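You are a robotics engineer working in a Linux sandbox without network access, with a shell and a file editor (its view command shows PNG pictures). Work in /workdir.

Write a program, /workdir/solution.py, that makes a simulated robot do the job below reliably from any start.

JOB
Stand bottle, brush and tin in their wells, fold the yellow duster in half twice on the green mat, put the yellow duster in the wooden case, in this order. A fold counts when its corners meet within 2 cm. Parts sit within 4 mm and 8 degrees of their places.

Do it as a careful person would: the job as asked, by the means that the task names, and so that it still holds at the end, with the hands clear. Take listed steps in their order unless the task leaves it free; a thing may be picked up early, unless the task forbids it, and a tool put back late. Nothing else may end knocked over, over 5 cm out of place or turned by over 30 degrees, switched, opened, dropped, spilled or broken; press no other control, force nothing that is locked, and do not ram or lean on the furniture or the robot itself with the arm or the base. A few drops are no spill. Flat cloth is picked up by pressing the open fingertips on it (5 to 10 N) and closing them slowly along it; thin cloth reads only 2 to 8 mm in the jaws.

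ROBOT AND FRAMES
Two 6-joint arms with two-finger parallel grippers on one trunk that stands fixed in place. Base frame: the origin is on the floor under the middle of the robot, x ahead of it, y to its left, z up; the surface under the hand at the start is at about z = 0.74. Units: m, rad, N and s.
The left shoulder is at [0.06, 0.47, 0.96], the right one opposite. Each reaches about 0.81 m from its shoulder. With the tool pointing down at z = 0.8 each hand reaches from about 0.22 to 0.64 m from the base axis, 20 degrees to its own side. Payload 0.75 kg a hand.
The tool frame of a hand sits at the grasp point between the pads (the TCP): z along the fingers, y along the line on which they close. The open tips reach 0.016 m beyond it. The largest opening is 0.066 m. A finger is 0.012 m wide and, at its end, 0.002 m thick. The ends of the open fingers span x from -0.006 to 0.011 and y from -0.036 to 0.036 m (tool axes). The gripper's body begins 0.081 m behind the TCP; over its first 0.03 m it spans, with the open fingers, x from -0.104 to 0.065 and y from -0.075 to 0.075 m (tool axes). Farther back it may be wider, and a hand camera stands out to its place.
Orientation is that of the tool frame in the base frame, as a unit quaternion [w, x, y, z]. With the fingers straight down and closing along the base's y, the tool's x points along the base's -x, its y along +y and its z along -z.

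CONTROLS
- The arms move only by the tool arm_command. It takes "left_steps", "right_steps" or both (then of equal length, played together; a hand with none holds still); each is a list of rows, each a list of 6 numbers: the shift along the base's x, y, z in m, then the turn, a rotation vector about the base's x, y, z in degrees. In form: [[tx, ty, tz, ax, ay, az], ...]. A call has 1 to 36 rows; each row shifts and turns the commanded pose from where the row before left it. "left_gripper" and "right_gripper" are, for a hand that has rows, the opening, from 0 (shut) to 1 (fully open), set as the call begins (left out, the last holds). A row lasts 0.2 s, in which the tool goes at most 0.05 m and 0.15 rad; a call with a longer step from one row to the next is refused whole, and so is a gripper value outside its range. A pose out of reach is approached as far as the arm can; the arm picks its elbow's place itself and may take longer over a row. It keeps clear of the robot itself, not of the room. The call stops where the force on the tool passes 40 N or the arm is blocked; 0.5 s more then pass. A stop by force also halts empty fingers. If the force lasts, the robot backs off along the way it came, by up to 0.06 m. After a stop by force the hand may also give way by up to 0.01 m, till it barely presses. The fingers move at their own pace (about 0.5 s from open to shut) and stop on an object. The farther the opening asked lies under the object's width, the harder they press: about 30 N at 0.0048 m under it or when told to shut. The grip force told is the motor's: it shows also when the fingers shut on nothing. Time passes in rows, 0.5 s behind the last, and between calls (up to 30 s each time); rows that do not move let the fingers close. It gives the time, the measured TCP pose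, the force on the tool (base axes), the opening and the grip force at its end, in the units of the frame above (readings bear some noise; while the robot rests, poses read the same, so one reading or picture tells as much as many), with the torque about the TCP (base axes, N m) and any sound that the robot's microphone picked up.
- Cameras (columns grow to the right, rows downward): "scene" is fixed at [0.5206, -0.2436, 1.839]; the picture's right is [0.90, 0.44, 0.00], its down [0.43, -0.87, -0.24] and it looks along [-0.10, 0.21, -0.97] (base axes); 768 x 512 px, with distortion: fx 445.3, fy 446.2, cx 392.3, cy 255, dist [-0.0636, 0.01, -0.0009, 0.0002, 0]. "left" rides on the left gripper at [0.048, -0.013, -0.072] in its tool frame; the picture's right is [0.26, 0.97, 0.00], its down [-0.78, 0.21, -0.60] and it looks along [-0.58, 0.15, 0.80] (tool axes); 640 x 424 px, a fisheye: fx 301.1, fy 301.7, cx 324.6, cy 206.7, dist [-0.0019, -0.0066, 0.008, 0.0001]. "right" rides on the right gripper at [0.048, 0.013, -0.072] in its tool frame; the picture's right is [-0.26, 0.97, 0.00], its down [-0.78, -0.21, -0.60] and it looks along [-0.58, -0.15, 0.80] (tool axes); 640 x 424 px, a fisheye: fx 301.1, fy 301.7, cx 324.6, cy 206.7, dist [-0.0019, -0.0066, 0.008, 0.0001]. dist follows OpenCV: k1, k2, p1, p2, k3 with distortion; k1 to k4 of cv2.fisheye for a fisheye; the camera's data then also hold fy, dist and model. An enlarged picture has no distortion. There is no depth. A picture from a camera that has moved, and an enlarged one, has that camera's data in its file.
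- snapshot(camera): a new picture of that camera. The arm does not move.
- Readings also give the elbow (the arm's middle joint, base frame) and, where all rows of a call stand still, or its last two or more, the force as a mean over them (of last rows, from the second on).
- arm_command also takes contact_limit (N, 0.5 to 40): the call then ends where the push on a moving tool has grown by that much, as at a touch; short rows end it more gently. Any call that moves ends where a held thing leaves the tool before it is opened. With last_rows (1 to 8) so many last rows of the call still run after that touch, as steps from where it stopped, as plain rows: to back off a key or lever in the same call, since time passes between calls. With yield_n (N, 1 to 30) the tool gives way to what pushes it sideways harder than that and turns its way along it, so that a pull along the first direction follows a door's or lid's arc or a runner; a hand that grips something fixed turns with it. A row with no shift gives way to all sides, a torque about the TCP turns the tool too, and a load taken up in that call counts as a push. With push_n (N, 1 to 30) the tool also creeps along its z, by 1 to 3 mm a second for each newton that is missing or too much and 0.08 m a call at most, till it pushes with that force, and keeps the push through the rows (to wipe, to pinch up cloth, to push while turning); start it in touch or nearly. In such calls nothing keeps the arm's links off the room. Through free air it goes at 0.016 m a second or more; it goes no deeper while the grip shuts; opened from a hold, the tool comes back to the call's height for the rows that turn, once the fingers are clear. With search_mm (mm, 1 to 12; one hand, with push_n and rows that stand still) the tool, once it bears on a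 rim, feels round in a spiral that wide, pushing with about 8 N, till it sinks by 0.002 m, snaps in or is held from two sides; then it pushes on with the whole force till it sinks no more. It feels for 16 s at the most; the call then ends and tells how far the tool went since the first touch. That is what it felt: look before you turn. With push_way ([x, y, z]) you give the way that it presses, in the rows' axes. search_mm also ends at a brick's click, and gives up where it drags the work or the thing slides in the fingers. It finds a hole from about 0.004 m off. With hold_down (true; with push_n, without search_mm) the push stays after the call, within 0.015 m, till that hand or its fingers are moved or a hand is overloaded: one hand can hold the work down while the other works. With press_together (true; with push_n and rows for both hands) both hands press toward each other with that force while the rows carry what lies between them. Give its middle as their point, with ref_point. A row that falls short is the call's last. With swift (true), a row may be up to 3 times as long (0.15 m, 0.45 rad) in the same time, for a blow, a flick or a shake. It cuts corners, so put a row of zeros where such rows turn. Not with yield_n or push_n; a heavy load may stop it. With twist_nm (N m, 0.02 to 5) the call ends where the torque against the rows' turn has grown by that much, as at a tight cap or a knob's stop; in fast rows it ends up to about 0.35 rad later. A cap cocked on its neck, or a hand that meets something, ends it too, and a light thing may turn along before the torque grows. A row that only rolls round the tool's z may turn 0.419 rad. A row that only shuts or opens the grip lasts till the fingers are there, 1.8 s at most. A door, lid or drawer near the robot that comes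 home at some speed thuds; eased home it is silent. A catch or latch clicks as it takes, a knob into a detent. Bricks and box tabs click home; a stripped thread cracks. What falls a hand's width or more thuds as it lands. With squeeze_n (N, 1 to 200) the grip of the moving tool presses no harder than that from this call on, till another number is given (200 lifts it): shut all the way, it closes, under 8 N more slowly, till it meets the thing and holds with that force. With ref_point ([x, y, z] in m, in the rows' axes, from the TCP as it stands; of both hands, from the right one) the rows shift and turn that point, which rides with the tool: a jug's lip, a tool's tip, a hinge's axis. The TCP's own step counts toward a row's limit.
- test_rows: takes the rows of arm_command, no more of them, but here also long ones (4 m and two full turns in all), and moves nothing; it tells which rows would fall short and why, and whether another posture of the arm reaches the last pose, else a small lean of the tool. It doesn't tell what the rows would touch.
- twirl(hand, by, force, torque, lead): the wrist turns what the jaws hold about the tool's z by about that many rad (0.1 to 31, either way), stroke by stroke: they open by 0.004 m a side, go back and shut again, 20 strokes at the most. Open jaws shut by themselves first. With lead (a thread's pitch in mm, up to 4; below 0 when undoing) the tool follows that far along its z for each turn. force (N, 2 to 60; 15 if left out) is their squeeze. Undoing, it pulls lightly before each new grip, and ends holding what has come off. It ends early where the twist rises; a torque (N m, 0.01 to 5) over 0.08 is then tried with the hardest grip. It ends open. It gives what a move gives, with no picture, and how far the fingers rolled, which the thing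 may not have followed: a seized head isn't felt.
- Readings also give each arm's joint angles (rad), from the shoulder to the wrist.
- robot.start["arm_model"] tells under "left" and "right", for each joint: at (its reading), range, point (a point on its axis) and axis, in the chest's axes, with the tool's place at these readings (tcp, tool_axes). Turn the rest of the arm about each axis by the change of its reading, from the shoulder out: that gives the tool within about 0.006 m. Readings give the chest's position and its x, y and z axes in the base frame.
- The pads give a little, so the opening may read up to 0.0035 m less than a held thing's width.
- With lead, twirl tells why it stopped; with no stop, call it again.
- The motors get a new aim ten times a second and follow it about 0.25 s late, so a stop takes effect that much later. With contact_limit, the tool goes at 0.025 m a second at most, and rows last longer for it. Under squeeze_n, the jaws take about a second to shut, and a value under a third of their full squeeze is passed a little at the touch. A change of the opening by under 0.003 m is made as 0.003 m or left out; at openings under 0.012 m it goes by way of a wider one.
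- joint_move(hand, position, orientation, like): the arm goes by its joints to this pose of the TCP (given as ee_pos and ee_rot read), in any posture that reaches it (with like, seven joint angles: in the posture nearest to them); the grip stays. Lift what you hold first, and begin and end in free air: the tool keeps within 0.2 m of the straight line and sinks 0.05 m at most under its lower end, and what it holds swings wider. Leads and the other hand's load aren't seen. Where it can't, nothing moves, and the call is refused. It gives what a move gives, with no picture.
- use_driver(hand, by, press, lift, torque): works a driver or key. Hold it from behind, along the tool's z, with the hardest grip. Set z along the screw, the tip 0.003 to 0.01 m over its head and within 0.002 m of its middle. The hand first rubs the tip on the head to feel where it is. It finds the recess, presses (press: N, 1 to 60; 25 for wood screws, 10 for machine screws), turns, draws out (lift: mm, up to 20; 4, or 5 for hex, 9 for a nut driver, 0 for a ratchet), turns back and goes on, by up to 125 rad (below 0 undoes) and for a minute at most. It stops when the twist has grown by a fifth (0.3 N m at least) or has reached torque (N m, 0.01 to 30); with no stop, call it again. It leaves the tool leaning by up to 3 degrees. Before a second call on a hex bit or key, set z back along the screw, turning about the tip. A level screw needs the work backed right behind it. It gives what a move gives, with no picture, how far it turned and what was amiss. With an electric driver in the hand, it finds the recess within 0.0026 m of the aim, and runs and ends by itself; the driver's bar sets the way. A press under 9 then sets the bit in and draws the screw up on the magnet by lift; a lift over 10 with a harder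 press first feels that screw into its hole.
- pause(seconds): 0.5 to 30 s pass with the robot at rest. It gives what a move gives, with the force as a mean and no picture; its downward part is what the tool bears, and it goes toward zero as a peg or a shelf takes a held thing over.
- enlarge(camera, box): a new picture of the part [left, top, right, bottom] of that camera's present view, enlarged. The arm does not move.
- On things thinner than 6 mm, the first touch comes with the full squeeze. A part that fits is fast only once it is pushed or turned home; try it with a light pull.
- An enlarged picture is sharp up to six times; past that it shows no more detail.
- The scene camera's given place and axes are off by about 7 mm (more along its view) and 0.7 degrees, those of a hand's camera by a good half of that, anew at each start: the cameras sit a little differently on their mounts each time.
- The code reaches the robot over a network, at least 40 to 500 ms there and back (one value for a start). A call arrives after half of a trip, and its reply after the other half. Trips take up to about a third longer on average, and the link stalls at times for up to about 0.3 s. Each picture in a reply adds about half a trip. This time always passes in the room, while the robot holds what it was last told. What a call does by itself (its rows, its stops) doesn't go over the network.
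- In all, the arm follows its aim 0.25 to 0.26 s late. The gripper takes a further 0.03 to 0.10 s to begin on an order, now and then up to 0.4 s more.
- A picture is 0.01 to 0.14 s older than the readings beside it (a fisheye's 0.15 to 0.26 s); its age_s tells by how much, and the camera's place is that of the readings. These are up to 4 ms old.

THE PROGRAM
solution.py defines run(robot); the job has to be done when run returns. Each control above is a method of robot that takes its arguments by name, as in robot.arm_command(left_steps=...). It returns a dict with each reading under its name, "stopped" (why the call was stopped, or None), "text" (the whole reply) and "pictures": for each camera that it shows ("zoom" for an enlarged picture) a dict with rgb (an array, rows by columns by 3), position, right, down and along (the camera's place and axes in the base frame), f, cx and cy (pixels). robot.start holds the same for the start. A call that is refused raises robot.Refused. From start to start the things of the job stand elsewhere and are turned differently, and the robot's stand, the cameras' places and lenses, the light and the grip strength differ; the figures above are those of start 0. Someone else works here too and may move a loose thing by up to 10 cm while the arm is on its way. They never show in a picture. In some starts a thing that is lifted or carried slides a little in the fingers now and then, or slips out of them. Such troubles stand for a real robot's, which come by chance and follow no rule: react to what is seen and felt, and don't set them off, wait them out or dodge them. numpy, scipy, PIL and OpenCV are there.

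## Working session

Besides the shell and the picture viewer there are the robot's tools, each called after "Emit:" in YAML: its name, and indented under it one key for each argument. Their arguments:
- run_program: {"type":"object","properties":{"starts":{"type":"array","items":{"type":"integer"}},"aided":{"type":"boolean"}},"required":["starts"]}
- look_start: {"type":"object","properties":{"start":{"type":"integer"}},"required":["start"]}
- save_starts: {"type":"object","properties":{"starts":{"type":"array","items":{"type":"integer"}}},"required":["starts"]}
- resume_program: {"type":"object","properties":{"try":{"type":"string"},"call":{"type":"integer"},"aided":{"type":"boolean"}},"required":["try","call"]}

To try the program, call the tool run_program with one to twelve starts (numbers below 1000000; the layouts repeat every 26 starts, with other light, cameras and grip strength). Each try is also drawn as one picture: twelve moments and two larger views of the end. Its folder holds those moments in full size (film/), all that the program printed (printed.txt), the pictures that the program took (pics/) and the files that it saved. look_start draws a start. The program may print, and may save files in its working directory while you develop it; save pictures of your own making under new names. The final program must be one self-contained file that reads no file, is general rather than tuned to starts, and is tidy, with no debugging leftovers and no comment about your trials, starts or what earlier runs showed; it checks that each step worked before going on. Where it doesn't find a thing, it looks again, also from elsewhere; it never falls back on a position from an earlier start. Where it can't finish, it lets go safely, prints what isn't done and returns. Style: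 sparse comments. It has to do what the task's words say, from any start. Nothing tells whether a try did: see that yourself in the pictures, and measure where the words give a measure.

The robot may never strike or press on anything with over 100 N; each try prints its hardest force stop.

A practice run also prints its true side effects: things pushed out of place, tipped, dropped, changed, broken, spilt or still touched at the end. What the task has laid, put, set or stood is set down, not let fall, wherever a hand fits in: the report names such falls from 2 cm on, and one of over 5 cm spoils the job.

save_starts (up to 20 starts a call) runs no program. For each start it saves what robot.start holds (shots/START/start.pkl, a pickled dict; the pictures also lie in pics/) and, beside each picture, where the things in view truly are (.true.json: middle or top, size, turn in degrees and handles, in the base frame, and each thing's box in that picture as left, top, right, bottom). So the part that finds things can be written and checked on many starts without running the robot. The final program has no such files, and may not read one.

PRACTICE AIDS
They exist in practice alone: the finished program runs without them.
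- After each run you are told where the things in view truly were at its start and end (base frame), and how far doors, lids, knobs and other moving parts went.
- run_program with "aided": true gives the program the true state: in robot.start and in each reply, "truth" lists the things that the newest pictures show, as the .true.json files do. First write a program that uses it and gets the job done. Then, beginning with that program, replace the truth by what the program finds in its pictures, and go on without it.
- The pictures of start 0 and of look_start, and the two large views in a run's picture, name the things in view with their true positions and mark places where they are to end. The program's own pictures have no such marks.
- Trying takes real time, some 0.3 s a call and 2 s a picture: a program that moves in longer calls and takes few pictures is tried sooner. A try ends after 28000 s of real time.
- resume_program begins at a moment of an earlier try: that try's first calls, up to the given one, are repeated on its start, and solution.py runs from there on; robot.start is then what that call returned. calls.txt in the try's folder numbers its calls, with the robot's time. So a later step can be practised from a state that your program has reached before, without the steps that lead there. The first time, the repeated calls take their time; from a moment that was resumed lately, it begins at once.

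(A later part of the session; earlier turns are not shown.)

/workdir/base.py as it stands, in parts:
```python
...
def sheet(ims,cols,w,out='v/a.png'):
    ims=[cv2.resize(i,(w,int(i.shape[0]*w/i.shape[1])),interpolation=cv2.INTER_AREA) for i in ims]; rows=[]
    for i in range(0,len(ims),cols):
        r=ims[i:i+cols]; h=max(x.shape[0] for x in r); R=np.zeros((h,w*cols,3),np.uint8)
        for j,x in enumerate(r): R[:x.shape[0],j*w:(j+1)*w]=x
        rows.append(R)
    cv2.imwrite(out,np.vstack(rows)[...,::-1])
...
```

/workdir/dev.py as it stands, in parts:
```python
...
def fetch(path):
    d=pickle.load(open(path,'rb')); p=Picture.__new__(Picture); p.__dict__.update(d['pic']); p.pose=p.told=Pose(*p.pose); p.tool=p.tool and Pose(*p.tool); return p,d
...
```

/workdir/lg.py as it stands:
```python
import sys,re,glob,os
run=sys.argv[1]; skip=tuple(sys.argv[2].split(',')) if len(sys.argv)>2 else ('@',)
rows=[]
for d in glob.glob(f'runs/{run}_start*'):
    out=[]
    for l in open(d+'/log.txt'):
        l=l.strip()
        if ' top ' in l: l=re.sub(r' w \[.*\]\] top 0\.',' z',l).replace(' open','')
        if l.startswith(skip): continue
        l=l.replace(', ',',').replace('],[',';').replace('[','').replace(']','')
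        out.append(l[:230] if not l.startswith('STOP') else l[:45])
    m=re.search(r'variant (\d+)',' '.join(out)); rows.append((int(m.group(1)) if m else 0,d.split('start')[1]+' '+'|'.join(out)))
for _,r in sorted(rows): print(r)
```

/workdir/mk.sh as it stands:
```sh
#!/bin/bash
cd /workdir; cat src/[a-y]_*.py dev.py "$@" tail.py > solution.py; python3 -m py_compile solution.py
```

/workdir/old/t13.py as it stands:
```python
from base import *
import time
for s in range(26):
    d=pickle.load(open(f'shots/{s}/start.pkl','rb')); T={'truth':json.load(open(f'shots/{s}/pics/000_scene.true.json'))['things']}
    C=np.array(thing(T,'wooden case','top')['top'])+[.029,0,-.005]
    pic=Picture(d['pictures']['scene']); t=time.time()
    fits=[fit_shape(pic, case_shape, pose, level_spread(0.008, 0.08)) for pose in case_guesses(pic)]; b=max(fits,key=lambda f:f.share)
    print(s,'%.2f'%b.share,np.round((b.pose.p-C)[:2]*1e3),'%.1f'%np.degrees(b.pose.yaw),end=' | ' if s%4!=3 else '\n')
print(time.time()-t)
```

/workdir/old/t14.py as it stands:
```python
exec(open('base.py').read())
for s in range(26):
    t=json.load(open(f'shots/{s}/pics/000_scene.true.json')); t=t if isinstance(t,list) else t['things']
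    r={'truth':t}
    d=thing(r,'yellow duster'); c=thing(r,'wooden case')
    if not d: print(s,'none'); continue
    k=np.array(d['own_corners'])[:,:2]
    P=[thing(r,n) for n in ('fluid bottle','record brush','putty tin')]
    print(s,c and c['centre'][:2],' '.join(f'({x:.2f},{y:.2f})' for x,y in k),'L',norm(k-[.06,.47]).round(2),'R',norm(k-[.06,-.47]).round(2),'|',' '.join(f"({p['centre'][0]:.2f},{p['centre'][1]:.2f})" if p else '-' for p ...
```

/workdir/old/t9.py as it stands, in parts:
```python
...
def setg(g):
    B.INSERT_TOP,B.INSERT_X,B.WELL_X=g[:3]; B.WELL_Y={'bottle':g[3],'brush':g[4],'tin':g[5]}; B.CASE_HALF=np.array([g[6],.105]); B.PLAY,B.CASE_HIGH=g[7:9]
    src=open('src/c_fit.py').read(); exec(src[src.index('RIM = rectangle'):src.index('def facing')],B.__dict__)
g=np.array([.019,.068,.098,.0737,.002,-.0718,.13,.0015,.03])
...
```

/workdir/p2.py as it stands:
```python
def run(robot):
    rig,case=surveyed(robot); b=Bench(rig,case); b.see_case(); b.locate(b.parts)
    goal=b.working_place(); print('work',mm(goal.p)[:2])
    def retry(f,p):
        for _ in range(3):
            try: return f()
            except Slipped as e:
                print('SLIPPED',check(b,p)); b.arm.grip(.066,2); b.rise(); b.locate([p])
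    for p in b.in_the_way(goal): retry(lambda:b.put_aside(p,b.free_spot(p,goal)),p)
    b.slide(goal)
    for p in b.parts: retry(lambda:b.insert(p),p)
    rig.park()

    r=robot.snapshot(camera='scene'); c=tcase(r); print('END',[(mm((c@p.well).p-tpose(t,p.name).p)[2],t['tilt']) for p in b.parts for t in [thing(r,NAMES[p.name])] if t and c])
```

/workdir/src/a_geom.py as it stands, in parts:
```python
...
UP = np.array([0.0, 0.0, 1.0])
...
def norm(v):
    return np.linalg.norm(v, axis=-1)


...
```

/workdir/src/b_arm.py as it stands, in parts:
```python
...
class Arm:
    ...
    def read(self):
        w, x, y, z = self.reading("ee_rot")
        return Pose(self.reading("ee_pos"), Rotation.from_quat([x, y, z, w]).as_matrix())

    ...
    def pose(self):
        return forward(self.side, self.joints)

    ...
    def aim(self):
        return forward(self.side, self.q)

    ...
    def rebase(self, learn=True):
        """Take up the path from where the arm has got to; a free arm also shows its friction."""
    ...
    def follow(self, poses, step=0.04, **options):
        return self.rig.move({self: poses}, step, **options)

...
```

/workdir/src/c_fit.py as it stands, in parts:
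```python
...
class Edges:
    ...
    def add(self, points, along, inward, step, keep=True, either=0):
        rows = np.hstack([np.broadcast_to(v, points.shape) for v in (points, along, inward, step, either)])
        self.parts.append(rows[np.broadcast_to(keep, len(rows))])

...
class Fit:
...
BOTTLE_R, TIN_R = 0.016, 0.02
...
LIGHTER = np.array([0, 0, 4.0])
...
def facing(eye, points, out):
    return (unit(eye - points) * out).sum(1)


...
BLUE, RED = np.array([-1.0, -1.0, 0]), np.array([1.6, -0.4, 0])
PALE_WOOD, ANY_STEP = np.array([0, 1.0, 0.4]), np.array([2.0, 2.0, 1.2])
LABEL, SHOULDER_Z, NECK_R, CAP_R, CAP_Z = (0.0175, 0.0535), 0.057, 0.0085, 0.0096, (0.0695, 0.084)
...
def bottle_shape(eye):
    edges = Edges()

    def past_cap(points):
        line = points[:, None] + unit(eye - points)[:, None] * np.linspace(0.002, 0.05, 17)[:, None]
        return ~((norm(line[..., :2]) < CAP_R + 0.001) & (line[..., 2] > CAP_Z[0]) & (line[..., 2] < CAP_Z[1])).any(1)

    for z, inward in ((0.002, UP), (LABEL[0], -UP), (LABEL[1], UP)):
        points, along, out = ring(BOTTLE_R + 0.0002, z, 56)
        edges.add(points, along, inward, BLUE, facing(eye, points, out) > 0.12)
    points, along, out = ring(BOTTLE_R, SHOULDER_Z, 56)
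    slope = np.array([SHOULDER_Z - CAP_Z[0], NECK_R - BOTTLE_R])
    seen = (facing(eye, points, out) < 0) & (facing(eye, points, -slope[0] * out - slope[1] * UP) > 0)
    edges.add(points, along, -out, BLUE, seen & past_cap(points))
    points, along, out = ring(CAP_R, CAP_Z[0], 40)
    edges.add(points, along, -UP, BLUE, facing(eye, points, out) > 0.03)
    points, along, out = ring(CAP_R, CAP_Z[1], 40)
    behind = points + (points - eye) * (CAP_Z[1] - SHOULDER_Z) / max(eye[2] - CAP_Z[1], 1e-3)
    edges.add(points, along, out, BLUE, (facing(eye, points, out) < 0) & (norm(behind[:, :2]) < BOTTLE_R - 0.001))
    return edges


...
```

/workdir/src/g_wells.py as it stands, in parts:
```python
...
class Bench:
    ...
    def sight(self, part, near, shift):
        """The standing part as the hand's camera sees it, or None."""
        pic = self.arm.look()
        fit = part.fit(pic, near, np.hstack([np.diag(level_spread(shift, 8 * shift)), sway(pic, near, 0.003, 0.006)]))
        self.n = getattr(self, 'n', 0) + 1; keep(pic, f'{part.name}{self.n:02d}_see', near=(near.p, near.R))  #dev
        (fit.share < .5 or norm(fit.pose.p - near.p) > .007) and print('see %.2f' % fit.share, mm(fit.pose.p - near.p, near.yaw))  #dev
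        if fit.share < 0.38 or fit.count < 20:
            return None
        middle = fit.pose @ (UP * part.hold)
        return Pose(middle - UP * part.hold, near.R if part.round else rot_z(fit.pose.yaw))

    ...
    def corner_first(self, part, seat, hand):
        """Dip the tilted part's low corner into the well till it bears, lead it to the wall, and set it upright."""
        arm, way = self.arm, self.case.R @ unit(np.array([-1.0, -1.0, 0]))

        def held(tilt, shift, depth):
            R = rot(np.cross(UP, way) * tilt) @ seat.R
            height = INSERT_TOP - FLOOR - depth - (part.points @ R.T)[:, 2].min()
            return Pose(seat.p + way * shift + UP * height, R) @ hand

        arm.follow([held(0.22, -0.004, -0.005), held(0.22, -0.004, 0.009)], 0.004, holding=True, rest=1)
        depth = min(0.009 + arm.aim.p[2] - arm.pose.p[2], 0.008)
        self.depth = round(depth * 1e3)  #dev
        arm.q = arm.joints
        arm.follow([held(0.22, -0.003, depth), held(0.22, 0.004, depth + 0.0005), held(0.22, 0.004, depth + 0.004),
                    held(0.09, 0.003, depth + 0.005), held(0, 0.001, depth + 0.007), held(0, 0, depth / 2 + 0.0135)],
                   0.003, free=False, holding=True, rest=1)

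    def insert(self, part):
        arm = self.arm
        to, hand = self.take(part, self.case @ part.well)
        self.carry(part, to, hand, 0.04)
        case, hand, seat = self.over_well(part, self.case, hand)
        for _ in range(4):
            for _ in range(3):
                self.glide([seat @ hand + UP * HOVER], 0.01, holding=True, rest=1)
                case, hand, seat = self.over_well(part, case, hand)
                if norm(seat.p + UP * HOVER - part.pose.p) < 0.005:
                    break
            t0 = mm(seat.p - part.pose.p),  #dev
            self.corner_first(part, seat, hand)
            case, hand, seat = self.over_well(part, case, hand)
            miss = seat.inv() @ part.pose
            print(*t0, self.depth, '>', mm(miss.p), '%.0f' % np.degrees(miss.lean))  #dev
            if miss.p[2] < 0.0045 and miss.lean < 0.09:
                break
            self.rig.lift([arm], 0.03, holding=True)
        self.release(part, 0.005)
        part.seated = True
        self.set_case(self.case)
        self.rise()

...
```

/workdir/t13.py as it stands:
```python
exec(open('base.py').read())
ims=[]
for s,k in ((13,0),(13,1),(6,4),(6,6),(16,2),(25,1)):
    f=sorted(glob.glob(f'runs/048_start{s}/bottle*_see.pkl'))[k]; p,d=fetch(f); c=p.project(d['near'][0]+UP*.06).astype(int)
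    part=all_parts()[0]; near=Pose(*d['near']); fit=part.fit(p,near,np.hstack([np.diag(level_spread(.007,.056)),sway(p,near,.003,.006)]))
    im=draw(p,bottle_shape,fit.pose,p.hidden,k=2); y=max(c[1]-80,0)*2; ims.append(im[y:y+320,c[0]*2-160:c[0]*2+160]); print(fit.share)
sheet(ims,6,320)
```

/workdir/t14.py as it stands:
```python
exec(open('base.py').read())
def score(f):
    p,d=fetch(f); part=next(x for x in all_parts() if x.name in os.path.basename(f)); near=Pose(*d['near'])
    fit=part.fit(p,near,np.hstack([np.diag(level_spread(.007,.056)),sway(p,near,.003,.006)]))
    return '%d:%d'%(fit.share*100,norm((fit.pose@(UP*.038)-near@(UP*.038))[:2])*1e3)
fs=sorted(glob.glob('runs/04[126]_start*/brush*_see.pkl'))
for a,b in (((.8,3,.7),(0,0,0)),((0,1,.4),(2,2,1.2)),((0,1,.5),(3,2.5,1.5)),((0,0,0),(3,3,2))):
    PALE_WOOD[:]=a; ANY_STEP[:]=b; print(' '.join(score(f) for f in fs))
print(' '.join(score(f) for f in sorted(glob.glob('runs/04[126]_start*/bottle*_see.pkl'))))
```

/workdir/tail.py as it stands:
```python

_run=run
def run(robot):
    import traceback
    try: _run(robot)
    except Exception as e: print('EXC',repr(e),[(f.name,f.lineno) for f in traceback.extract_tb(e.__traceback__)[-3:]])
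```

View /workdir/v/a.png

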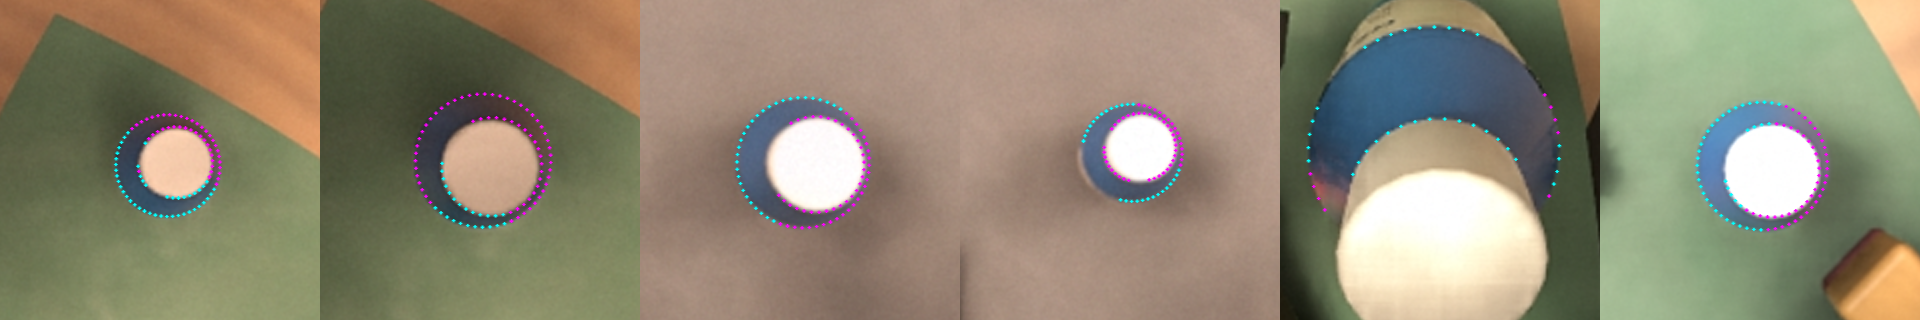

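```bash
cd /workdir; python3 - <<'E'
s=open('src/c_fit.py').read()
s=s.replace("edges.add(points, along, -out, BLUE, seen & past_cap(points))","edges.add(points, along, -out, BLUE, seen & past_cap(points), ANY_STEP)")
s=s.replace("edges.add(points, along, -UP, BLUE, facing(eye, points, out) > 0.03)","edges.add(points, along, -UP, BLUE - LIGHTER / 4, facing(eye, points, out) > 0.03)")
s=s.replace('''    behind = points + (points - eye) * (CAP_Z[1] - SHOULDER_Z) / max(eye[2] - CAP_Z[1], 1e-3)
    edges.add(points, along, out, BLUE, (facing(eye, points, out) < 0) & (norm(behind[:, :2]) < BOTTLE_R - 0.001))
''','''    edges.add(points, along, out, BLUE - LIGHTER / 2, facing(eye, points, out) < 0.03)
''')
open('src/c_fit.py','w').write(s)
E
python3 t13.py; sed -i 's/^fs=.*/fs=[]/; s/^for a,b.*/for a,b in ():/; s/04\[126\]_start\*\/bottle/04[68]_start*\/bottle/' t14.py; python3 t14.py
```

```text
1.0
0.9895833333333334
0.946236559139785
1.0
0.7014925373134329
0.9895833333333334
79:2 87:0 72:0 86:3 86:3 85:3 95:3 81:3 92:2 92:1 65:0 98:1 76:0 58:0 100:2 98:0 100:2 100:0 100:2 100:0 57:0 97:1 79:1 61:1 100:0 100:0 70:1 94:1 93:1 80:0 94:1 93:1 60:0 87:1 91:0 71:0 94:2 91:1 70:1 92:1 98:1 71:1 97:1 83:0 69:0 94:2 92:1 54:0 84:4 82:1 69:0 100:1 94:0 96:3 100:3 97:3 92:3 91:3 86:0 69:0
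```

```bash
cd /workdir; sed -i 's/if fit.share < 0.38 or fit.count < 20:/if fit.share < 0.42 or fit.count < 20:/' src/g_wells.py; ./mk.sh p2.py
```

```text
(no output)
```

Emit:
run_program:
  starts: [10,13,16,6]
  aided: true

```text
start 10: the program ran to its end; ended at 184 s after 117 calls; force stops 0; side effects: none; picture: runs/050_start10/film.png
truly, at the start (base frame, m): fluid bottle middle [0.644, 0.43, 0.782], turned 54.0 degrees; record brush middle [0.479, 0.422, 0.759], turned 15.0 degrees; putty tin middle [0.575, 0.385, 0.757], turned -39.0 degrees; yellow duster middle [0.55, -0.104, 0.74], its own corners [[0.44, 0.063, 0.741], [0.401, -0.224, 0.741], [0.651, -0.264, 0.741], [0.691, 0.022, 0.743]], 100% lying open; green mat top [0.435, 0.07, 0.74], turned 90.0 degrees; wooden case top [0.496, 0.21, 0.745], turned -90.0 degrees; wooden case middle [0.525, 0.21, 0.755], turned -90.0 degrees
truly, at the end (base frame, m): fluid bottle middle [0.558, 0.283, 0.787], turned -6.0 degrees; record brush middle [0.555, 0.213, 0.768], turned -90.0 degrees; putty tin middle [0.557, 0.137, 0.762], turned 19.0 degrees; yellow duster middle [0.55, -0.104, 0.74], its own corners [[0.44, 0.063, 0.741], [0.401, -0.224, 0.741], [0.651, -0.264, 0.741], [0.691, 0.022, 0.743]], 100% lying open; green mat top [0.435, 0.07, 0.74], turned 90.0 degrees; wooden case top [0.429, 0.211, 0.745], turned -91.0 degrees; switch spacer middle [0.475, -0.632, 0.807], turned -90.0 degrees; green wafer middle [0.475, -0.6, 0.795], turned -90.0 degrees; switch spacer middle [0.475, -0.568, 0.807], turned -90.0 degrees; switch spacer middle [0.475, -0.568, 0.783], turned -90.0 degrees; new wafer middle [0.45, -0.795, 0.765], turned -90.0 degrees; selector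 base middle [0.475, -0.6, 0.8], turned -90.0 degrees; scale plate middle [0.545, -0.795, 0.764], turned -90.0 degrees; parking board middle [0.55, -0.795, 0.751], turned -90.0 degrees

start 13: the program ran to its end; ended at 207 s after 108 calls; force stops 0; side effects: none; picture: runs/050_start13/film.png
truly, at the start (base frame, m): fluid bottle middle [0.661, 0.303, 0.782], turned -94.0 degrees; record brush middle [0.467, 0.367, 0.759], turned -27.0 degrees; putty tin middle [0.346, 0.286, 0.757], turned -169.0 degrees; yellow duster middle [0.499, -0.167, 0.74], its own corners [[0.367, -0.018, 0.741], [0.369, -0.307, 0.741], [0.622, -0.31, 0.741], [0.62, -0.021, 0.743]], 100% lying open; green mat top [0.435, 0.02, 0.74], turned 90.0 degrees; wooden case top [0.496, 0.16, 0.745], turned -90.0 degrees; wooden case middle [0.525, 0.16, 0.755], turned -90.0 degrees
truly, at the end (base frame, m): fluid bottle middle [0.545, 0.272, 0.787], turned 116.0 degrees; record brush middle [0.544, 0.2, 0.764], turned -91.0 degrees; putty tin middle [0.542, 0.126, 0.762], turned 167.0 degrees; yellow duster middle [0.499, -0.167, 0.74], its own corners [[0.367, -0.018, 0.741], [0.369, -0.307, 0.741], [0.622, -0.31, 0.741], [0.62, -0.021, 0.743]], 100% lying open; green mat top [0.435, 0.02, 0.74], turned 90.0 degrees; wooden case top [0.415, 0.201, 0.745], turned -91.0 degrees; switch spacer middle [0.475, -0.682, 0.807], turned -90.0 degrees; switch spacer middle [0.475, -0.618, 0.807], turned -90.0 degrees; green wafer middle [0.475, -0.65, 0.795], turned -90.0 degrees; switch spacer middle [0.475, -0.618, 0.783], turned -90.0 degrees; selector base middle [0.475, -0.65, 0.8], turned -90.0 degrees; new wafer middle [0.45, -0.845, 0.765], turned -90.0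 degrees; scrap tray middle [0.49, -0.45, 0.752], turned -90.0 degrees; scale plate middle [0.545, -0.845, 0.764], turned -90.0 degrees; parking board middle [0.55, -0.845, 0.751], turned -90.0 degrees

start 16: the program ran to its end; ended at 154 s after 100 calls; force stops 0; side effects: none; picture: runs/050_start16/film.png
truly, at the start (base frame, m): fluid bottle middle [0.301, 0.289, 0.782], turned -12.0 degrees; record brush middle [0.623, 0.305, 0.759], turned -163.0 degrees; putty tin middle [0.323, 0.181, 0.757], turned 95.0 degrees; yellow duster middle [0.532, -0.204, 0.74], its own corners [[0.409, -0.048, 0.741], [0.394, -0.337, 0.741], [0.647, -0.355, 0.741], [0.662, -0.067, 0.743]], 100% lying open; green mat top [0.435, -0.03, 0.74], turned 90.0 degrees; wooden case top [0.496, 0.11, 0.745], turned -90.0 degrees; wooden case middle [0.525, 0.11, 0.755], turned -90.0 degrees
truly, at the end (base frame, m): fluid bottle middle [0.48, 0.204, 0.787], turned 63.0 degrees; record brush middle [0.479, 0.131, 0.764], turned -90.0 degrees; putty tin middle [0.478, 0.057, 0.762], turned 94.0 degrees; yellow duster middle [0.532, -0.204, 0.74], its own corners [[0.409, -0.048, 0.741], [0.394, -0.337, 0.741], [0.647, -0.355, 0.741], [0.662, -0.067, 0.743]], 100% lying open; green mat top [0.435, -0.03, 0.74], turned 90.0 degrees; wooden case top [0.352, 0.13, 0.745], turned -90.0 degrees; switch spacer middle [0.475, -0.668, 0.807], turned -90.0 degrees; switch spacer middle [0.475, -0.732, 0.807], turned -90.0 degrees; green wafer middle [0.475, -0.7, 0.795], turned -90.0 degrees; switch spacer middle [0.475, -0.668, 0.783], turned -90.0 degrees; selector base middle [0.475, -0.7, 0.8], turned -90.0 degrees; scrap tray middle [0.49, -0.5, 0.752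], turned -90.0 degrees; new wafer middle [0.45, -0.895, 0.765], turned -90.0 degrees

start 6: the program ran to its end; ended at 195 s after 130 calls; force stops 0; side effects: none; picture: runs/050_start6/film.png
truly, at the start (base frame, m): fluid bottle middle [0.393, 0.061, 0.782], turned 27.0 degrees; record brush middle [0.541, 0.217, 0.759], turned 1.0 degrees; putty tin middle [0.288, 0.166, 0.757], turned -77.0 degrees; yellow duster middle [0.557, -0.335, 0.74], its own corners [[0.487, -0.148, 0.741], [0.386, -0.419, 0.741], [0.621, -0.513, 0.741], [0.722, -0.243, 0.743]], 100% lying open; green mat top [0.485, -0.13, 0.74], turned 90.0 degrees; wooden case top [0.546, 0.01, 0.745], turned -90.0 degrees
truly, at the end (base frame, m): fluid bottle middle [0.571, 0.322, 0.787], turned 114.0 degrees; record brush middle [0.57, 0.249, 0.764], turned -91.0 degrees; putty tin middle [0.567, 0.175, 0.762], turned -154.0 degrees; yellow duster middle [0.557, -0.335, 0.74], its own corners [[0.487, -0.148, 0.741], [0.386, -0.419, 0.741], [0.621, -0.513, 0.741], [0.722, -0.243, 0.743]], 100% lying open; green mat top [0.485, -0.13, 0.74], turned 90.0 degrees; wooden case top [0.442, 0.25, 0.745], turned -91.0 degrees; switch spacer middle [0.525, -0.768, 0.807], turned -90.0 degrees; switch spacer middle [0.525, -0.768, 0.783], turned -90.0 degrees; green wafer middle [0.525, -0.8, 0.795], turned -90.0 degrees; switch spacer middle [0.525, -0.832, 0.807], turned -90.0 degrees; scrap tray middle [0.54, -0.6, 0.752], turned -90.0 degrees; selector base middle [0.525, -0.8, 0.8], turned -90.0 degrees
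```

```bash
cd /workdir; python3 lg.py 050 case,work,wall,carried,shut; cat old/src_034/f_cloth.py; cat e28.py
```

```text
10 bottle 1.3/-8|0,0,-19 8 > 0,-2,-3 0|brush 0.8/0|-1,-1,-20 8 > -1,5,14 1|0,-2,-18 5 > -1,1,5 3|2,-1,-17 6 > -3,1,7 1|0,-1,-19 4 > -1,5,15 1|tin 0.5/0|see 0.00 0,0,0|tin 0.4/16|2,-1,-20 4 > -5,-4,2 1|END (0,0),(-4,56),(0,0)
13 tin 1.5/0|see 0.00 0,0,0|tin 1.5/0|bottle 1.3/-16|-1,-1,-21 7 > -1,-2,-3 1|brush 0.8/0|0,-1,-22 2 > 0,1,2 1|tin 0.5/0|-2,2,-20 8 > 1,0,-1 0|END (0,0),(0,0),(0,0)
16 tin 1.5/0|bottle 1.4/-16|0,-1,-20 7 > 0,-2,-2 1|brush 0.8/0|2,-1,-21 4 > 0,0,0 0|tin 0.5/0|-1,-1,-16 8 > 0,-2,0 1|END (0,0),(0,0),(0,0)
6 found bottle None None|found bottle (0.3,0.25) 394,56|bottle 1.5/0|brush 1.5/0|bottle 1.4/-16|0,1,-19 8 > 4,0,-3 1|brush 0.7/0|2,-1,-17 5 > -1,1,3 3|tin 0.4/-8|-3,-2,-21 8 > -4,-1,5 1|2,2,-18 8 > 0,0,-1 0|END (0,0),(0,0),(0,0)
ALL=[(0,2),(3,2),(1,2)]
def servo(self,arm,watcher,G,s,v):
    rig=self.rig; y=heading(s); seen=False
    for i in range(4):
        pic=watcher.look(); o=Outline(pic,G+(v-s)*.06,.16)
        if i==0:
            c,t=o.square(G,(-s,v))
            if c is not None: G=c
            k=true_corners(rig); print('G',c is not None,mm(G-k[2],y)[:2],mm(k[1]-k[2],y)[:2])
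        f=o.edge(G-s*self.FOLD+v*.025,-s); side=self.SIDE-(arm.tip-G)@v
        keep(pic,f'w{i}',true=rig.true,s=s,v=v,target=G,tip=arm.tip)
        if f is None or i==3 or (abs(f)<.0015 and abs(side)<.003): break
        arm.follow([arm.aim+s*np.clip(1.5*f,-.006,.025)+v*side],.005,rest=1)
    print('servo',i,f and round(f*1e3),mm(arm.tip-G,y)); gaps(rig,'held',y,ALL); keep(arm.look(),'o1',true=rig.true)
    return G
def sweep(d,G,s,v,z):
    R=d.rig.right; e=unit(s-v); ax=tool_axes(heading(e)+np.pi/2,.1); at=lambda a,h:R.reach(G+e*a+UP*h,ax)
    d.rig.travel({R:at(-.06,.08)},grips={R:0}); R.follow([at(-.06,.035)],.02); R.follow([at(-.05,z+.004),at(-.04,z)],.005); R.follow([at(.005,z),at(.015,z+.03)],.008); R.follow([at(.015,.08)])
def transport(d,K,h,case,mode):
    rig=d.rig; L=rig.left; g=flat(h); dep=.028
    rig.travel({L:L.reach(K+g*dep,tool_axes(h,.1))+UP*.05},grips={L:.066},rest=1); k=d.find_corner(L,K,-g); K=K if k is None else k; p=K+g*dep
    d.scoop({L:L.reach(p,tool_axes(h,.1),.066)},.066); rig.lift([L],.04); gaps(rig,'up',h+EIGHTH,ALL)
    c=case+[-.029,0,.005]; r=.09-dep
    if mode==0:   # straight in, then pivot
        e=np.pi*.75; route=[(c+[.0,-.14,.05],-1.3),(c+[0,-.06,.055],-1.4),(c+[0,.02,.045],-1.4),(c+[-.015,.06,.035],-1.2),(c+[-.05,.06,.02],-.85),(c+[-.055,.057,.008],-.8)]
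    elif mode==1: # hang
        e=np.pi*.75; t=flat(e); route=[(p+UP*.11-g*0,h),(p+g*.03+UP*.21,h),(c-t*.09+UP*.21,-.8),(c-t*.085+UP*.165,-.8),(c-t*.035+UP*.13,-.8),(c+t*.02+UP*.07,-.8),(c+t*(r+.005)+UP*.025,-.8),(c+t*(r+.01)+UP*.008,-.8)]
    else:
        t=flat(np.pi*.7); route=[(c-t*.16+UP*.06,-1.2),(c-t*.07+UP*.07,-1),(c+UP*.06,-.9),(c+t*(r+.005)+UP*.03,-.85),(c+t*(r+.012)+UP*.008,-.85)]
    L.follow([L.reach(q,tool_axes(a,.1)) for q,a in route],.015); pass
    L.grip(.04,4); L.follow([L.aim+UP*.02,L.aim+UP*.07],.01); rig.park(L); gaps(rig,'CASE',-.15,ALL); rig.look(cube(c,[.14,.14,0]))
def run(robot):
    rig,case=surveyed(robot); L,R=rig.arms
    V=[2,8,10,3,13,22,28,34,36,29,39,48].index(START); print('variant',V)
    home=np.array([.42,.38,TABLE]); slide(rig,case,home); d=Duster(rig)
    d.SLACK,d.WIDE=[(.008,.01),(.02,.004),(.032,-.003)][V%3]; d.FOLD=[.135,.130][V//3%2]; d.SIDE=.018; z=[.009,.013][V//6]
    yaw,k=d.overview(np.array([.5,-.17,TABLE]),.33).box(0)
    below,yaw=d.first_fold(k,yaw); gaps(rig,'e1',yaw,[(0,3),(1,2)])
    for a in rig.arms: keep(a.look(),'f'+a.side,true=rig.true,below=below[a],yaw=yaw)
    m=(below[L]+below[R])/2+flat(yaw)*.06
    yaw,k=d.overview(m,.22).box(yaw)
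    G,s,v=d.second_fold(k[0],k[1]); m=G+(v-s)*.062; gaps(rig,'e2',heading(s),ALL); keep(L.look(),'x',true=rig.true); rig.aside(L)
    sweep(d,G,s,v,z); o=d.overview(m,.11); gaps(rig,'sw',heading(s),ALL)
    yaw,k=o.box(heading(s))
    transport(d,k[0],heading(k[2]-k[0]),home,2*(V%2))cat: old/src_034/f_cloth.py: No such file or directory
```

```bash
cd /workdir; python3 - <<'E'
s=open('src/g_wells.py').read()
a=s.index('        arm.follow([held(0.22, -0.004, -0.005)'); b=s.index('    def insert(self')
s=s[:a]+'''        depth = -0.004
        self.depth = []  #dev
        arm.rebase()
        for shift in np.linspace(-0.005, 0.005, 5):
            deeper = np.clip(depth + 0.007, 0.008, 0.016)
            arm.follow([held(0.22, shift, depth - 0.0015), held(0.22, shift, deeper)], 0.004, free=False, holding=True)
            depth = deeper + arm.aim.p[2] - arm.pose.p[2]
            self.depth.append(round(depth * 1e3))  #dev
            arm.q = arm.joints
        arm.follow([held(0.22, 0.004, depth - 0.001), held(0.08, 0.003, depth - 0.001), held(0, 0.001, depth),
                    held(0, 0, max(depth + 0.003, 0.014))], 0.003, free=False, holding=True, rest=1)

'''+s[b:]
s=s.replace('"""Dip the tilted part\'s low corner into the well till it bears, lead it to the wall, and set it upright."""','"""Dip the tilted part\'s low corner into the well, walk it to the wall in light touches, and set it upright."""')
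open('src/g_wells.py','w').write(s)
E
./mk.sh p2.py; ls old/src_034; python3 - <<'E'
exec(open('base.py').read())
sheet([cv2.resize(((fetch(f'runs/049_start{s}/r{i}.pkl')[0].rgb[140:250,260:430]/255)**.6*255).astype(np.uint8),None,fx=4,fy=4,interpolation=cv2.INTER_CUBIC)[::-1,::-1] for s,i in ((10,0),(10,7))],2,680)
E
```

```text
a_geom.py
b_arm.py
c_fit.py
d_survey.py
```

View /workdir/v/a.png

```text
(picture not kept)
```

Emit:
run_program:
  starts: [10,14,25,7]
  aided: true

```text
start 10: the program ran to its end; ended at 167 s after 109 calls; force stops 0; side effects: none; picture: runs/051_start10/film.png
truly, at the start (base frame, m): fluid bottle middle [0.644, 0.43, 0.782], turned 54.0 degrees; record brush middle [0.479, 0.422, 0.759], turned 15.0 degrees; putty tin middle [0.575, 0.385, 0.757], turned -39.0 degrees; yellow duster middle [0.55, -0.104, 0.74], its own corners [[0.44, 0.063, 0.741], [0.401, -0.224, 0.741], [0.651, -0.264, 0.741], [0.691, 0.022, 0.743]], 100% lying open; green mat top [0.435, 0.07, 0.74], turned 90.0 degrees; wooden case top [0.496, 0.21, 0.745], turned -90.0 degrees; wooden case middle [0.525, 0.21, 0.755], turned -90.0 degrees
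truly, at the end (base frame, m): fluid bottle middle [0.556, 0.282, 0.787], turned -6.0 degrees; record brush middle [0.555, 0.211, 0.764], turned -90.0 degrees; putty tin middle [0.552, 0.137, 0.762], turned -69.0 degrees; yellow duster middle [0.55, -0.104, 0.74], its own corners [[0.44, 0.063, 0.741], [0.401, -0.224, 0.741], [0.651, -0.264, 0.741], [0.691, 0.022, 0.743]], 100% lying open; green mat top [0.435, 0.07, 0.74], turned 90.0 degrees; wooden case top [0.427, 0.21, 0.745], turned -90.0 degrees; switch spacer middle [0.475, -0.632, 0.807], turned -90.0 degrees; green wafer middle [0.475, -0.6, 0.795], turned -90.0 degrees; switch spacer middle [0.475, -0.568, 0.807], turned -90.0 degrees; switch spacer middle [0.475, -0.568, 0.783], turned -90.0 degrees; new wafer middle [0.45, -0.795, 0.765], turned -90.0 degrees; selector base middle [0.475, -0.6, 0.8], turned -90.0 degrees; scale plate middle [0.545, -0.795, 0.764], turned -90.0 degrees; parking board middle [0.55, -0.795, 0.751], turned -90.0 degrees

start 14: the program ran to its end; ended at 200 s after 121 calls; force stops 0; side effects: none; picture: runs/051_start14/film.png
truly, at the start (base frame, m): fluid bottle middle [0.555, 0.272, 0.782], turned -86.0 degrees; record brush middle [0.319, 0.129, 0.759], turned -114.0 degrees; putty tin middle [0.406, 0.213, 0.757], turned -65.0 degrees; yellow duster middle [0.464, -0.269, 0.74], its own corners [[0.341, -0.111, 0.741], [0.325, -0.4, 0.741], [0.578, -0.42, 0.741], [0.594, -0.132, 0.743]], 100% lying open; green mat top [0.435, -0.08, 0.74], turned 90.0 degrees; wooden case top [0.496, 0.06, 0.745], turned -90.0 degrees; wooden case middle [0.525, 0.06, 0.755], turned -90.0 degrees
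truly, at the end (base frame, m): fluid bottle middle [0.458, 0.129, 0.787], turned -116.0 degrees; record brush middle [0.458, 0.058, 0.764], turned -90.0 degrees; putty tin middle [0.458, -0.016, 0.762], turned -157.0 degrees; yellow duster middle [0.464, -0.269, 0.74], its own corners [[0.341, -0.111, 0.741], [0.325, -0.4, 0.741], [0.578, -0.42, 0.741], [0.594, -0.132, 0.743]], 100% lying open; green mat top [0.435, -0.08, 0.74], turned 90.0 degrees; wooden case top [0.33, 0.056, 0.745], turned -90.0 degrees; switch spacer middle [0.475, -0.718, 0.807], turned -90.0 degrees; green wafer middle [0.475, -0.75, 0.795], turned -90.0 degrees; switch spacer middle [0.475, -0.718, 0.783], turned -90.0 degrees; switch spacer middle [0.475, -0.782, 0.807], turned -90.0 degrees; selector base middle [0.475, -0.75, 0.8], turned -90.0 degrees; scrap tray middle [0.49, -0.55, 0.752], turned -90.0 degrees; new wafer middle [0.45, -0.945, 0.765], turned -90.0 degrees

start 25: the program ran to its end; ended at 168 s after 118 calls; force stops 0; side effects: none; picture: runs/051_start25/film.png
truly, at the start (base frame, m): fluid bottle middle [0.533, 0.261, 0.782], turned -79.0 degrees; record brush middle [0.616, 0.282, 0.759], turned -165.0 degrees; putty tin middle [0.344, 0.197, 0.757], turned 70.0 degrees; yellow duster middle [0.529, -0.255, 0.74], its own corners [[0.381, -0.123, 0.741], [0.416, -0.41, 0.741], [0.668, -0.384, 0.741], [0.633, -0.097, 0.743]], 100% lying open; green mat top [0.435, -0.03, 0.74], turned 90.0 degrees; wooden case top [0.496, 0.11, 0.745], turned -90.0 degrees; wooden case middle [0.525, 0.11, 0.755], turned -90.0 degrees; scrap tray middle [0.49, -0.5, 0.752], turned -90.0 degrees
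truly, at the end (base frame, m): fluid bottle middle [0.474, 0.181, 0.787], turned 14.0 degrees; record brush middle [0.472, 0.109, 0.764], turned -92.0 degrees; putty tin middle [0.469, 0.035, 0.762], turned -20.0 degrees; yellow duster middle [0.529, -0.255, 0.74], its own corners [[0.381, -0.123, 0.741], [0.416, -0.41, 0.741], [0.668, -0.384, 0.741], [0.633, -0.097, 0.743]], 100% lying open; green mat top [0.435, -0.03, 0.74], turned 90.0 degrees; wooden case top [0.345, 0.113, 0.745], turned -92.0 degrees; switch spacer middle [0.475, -0.668, 0.807], turned -90.0 degrees; switch spacer middle [0.475, -0.732, 0.807], turned -90.0 degrees; green wafer middle [0.475, -0.7, 0.795], turned -90.0 degrees; switch spacer middle [0.475, -0.668, 0.783], turned -90.0 degrees; selector base middle [0.475, -0.7, 0.8], turned -90.0 degrees; new wafer middle [0.45, -0.895, 0.765], turned -90.0 degrees; scrap tray middle [0.49, -0.5, 0.752], turned -90.0 degrees

start 7: the program ran to its end; ended at 185 s after 127 calls; force stops 0; side effects: none; picture: runs/051_start7/film.png
truly, at the start (base frame, m): fluid bottle middle [0.598, 0.258, 0.782], turned -57.0 degrees; record brush middle [0.428, 0.308, 0.759], turned -35.0 degrees; putty tin middle [0.57, 0.319, 0.757], turned -83.0 degrees; yellow duster middle [0.516, -0.206, 0.74], its own corners [[0.422, -0.03, 0.741], [0.356, -0.311, 0.741], [0.602, -0.375, 0.741], [0.668, -0.093, 0.743]], 100% lying open; green mat top [0.435, -0.03, 0.74], turned 90.0 degrees; wooden case top [0.496, 0.11, 0.745], turned -90.0 degrees; wooden case middle [0.525, 0.11, 0.755], turned -90.0 degrees
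truly, at the end (base frame, m): fluid bottle middle [0.457, 0.185, 0.787], turned -88.0 degrees; record brush middle [0.479, 0.396, 0.755], turned -36.0 degrees; putty tin middle [0.57, 0.319, 0.757], turned -83.0 degrees; yellow duster middle [0.516, -0.206, 0.74], its own corners [[0.422, -0.03, 0.741], [0.356, -0.311, 0.741], [0.602, -0.375, 0.741], [0.668, -0.093, 0.743]], 100% lying open; green mat top [0.435, -0.03, 0.74], turned 90.0 degrees; wooden case top [0.328, 0.111, 0.745], turned -90.0 degrees; switch spacer middle [0.475, -0.668, 0.807], turned -90.0 degrees; switch spacer middle [0.475, -0.732, 0.807], turned -90.0 degrees; green wafer middle [0.475, -0.7, 0.795], turned -90.0 degrees; switch spacer middle [0.475, -0.668, 0.783], turned -90.0 degrees; selector base middle [0.475, -0.7, 0.8], turned -90.0 degrees; scrap tray middle [0.49, -0.5, 0.752], turned -90.0 degrees; new wafer middle [0.45, -0.895, 0.765], turned -90.0 degrees
```

```bash
cd /workdir; python3 lg.py 051 case,work,wall,carried,shut; cat old/src_034/*cloth.py
```

```text
10 bottle 1.3/-8|-3,1,-21 7,13,15,17,17 > 0,-2,-3 1|brush 0.8/0|see 0.08 0,-6,0|brush 0.8/0|-1,-3,-18 5,9,10,10,14 > -1,1,4 3|tin 0.5/0|-4,2,-34 7,10,10,10,9 > -1,-1,0 1|END (0,0),(0,0),(0,0)
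14 brush 1.4/0|bottle 1.2/0|0,0,-20 1,11,12,12,12 > 2,-1,2 0|brush 0.8/0|0,2,-17 10,12,14,14,15 > 1,0,0 0|tin 0.2/16|see 0.18 1,3,1|tin 0.2/16|-1,2,-16 8,14,14,14,11 > 3,-1,-1 0|END (0,0),(0,0),(0,0)
25 tin 1.5/0|bottle 1.4/-16|-4,1,-21 8,16,17,17,18 > -3,0,-4 1|brush 0.8/0|2,-3,-18 5,17,17,17,17 > 1,0,0 1|tin 0.2/0|2,-1,-17 4,10,13,12,14 > -2,-1,1 1|END (0,0),(0,0),(0,0)
7 bottle 1.3/8|1,-1,-21 2,11,13,13,13 > 1,0,1 0|brush 0.8/0|STOP row 6 (left hand): the held thing left t|SLIPPED T1,-256,9/90|brush 0.8/0|see 0.62 0,1,-10|brush 0.8/0|see 0.61 -1,0,-7|brush 0.8/0|see 0.59 0,1,-10|brush 0.8/0|see 0.60 -1,0,-7|brush 0.8/0|see 0.54 -1,1,-8|EXC Trouble('the brush could not be picked up') ('<lambda>',1622),('insert',1467),('take',1356)
cat: 'old/src_034/*cloth.py': No such file or directory
```

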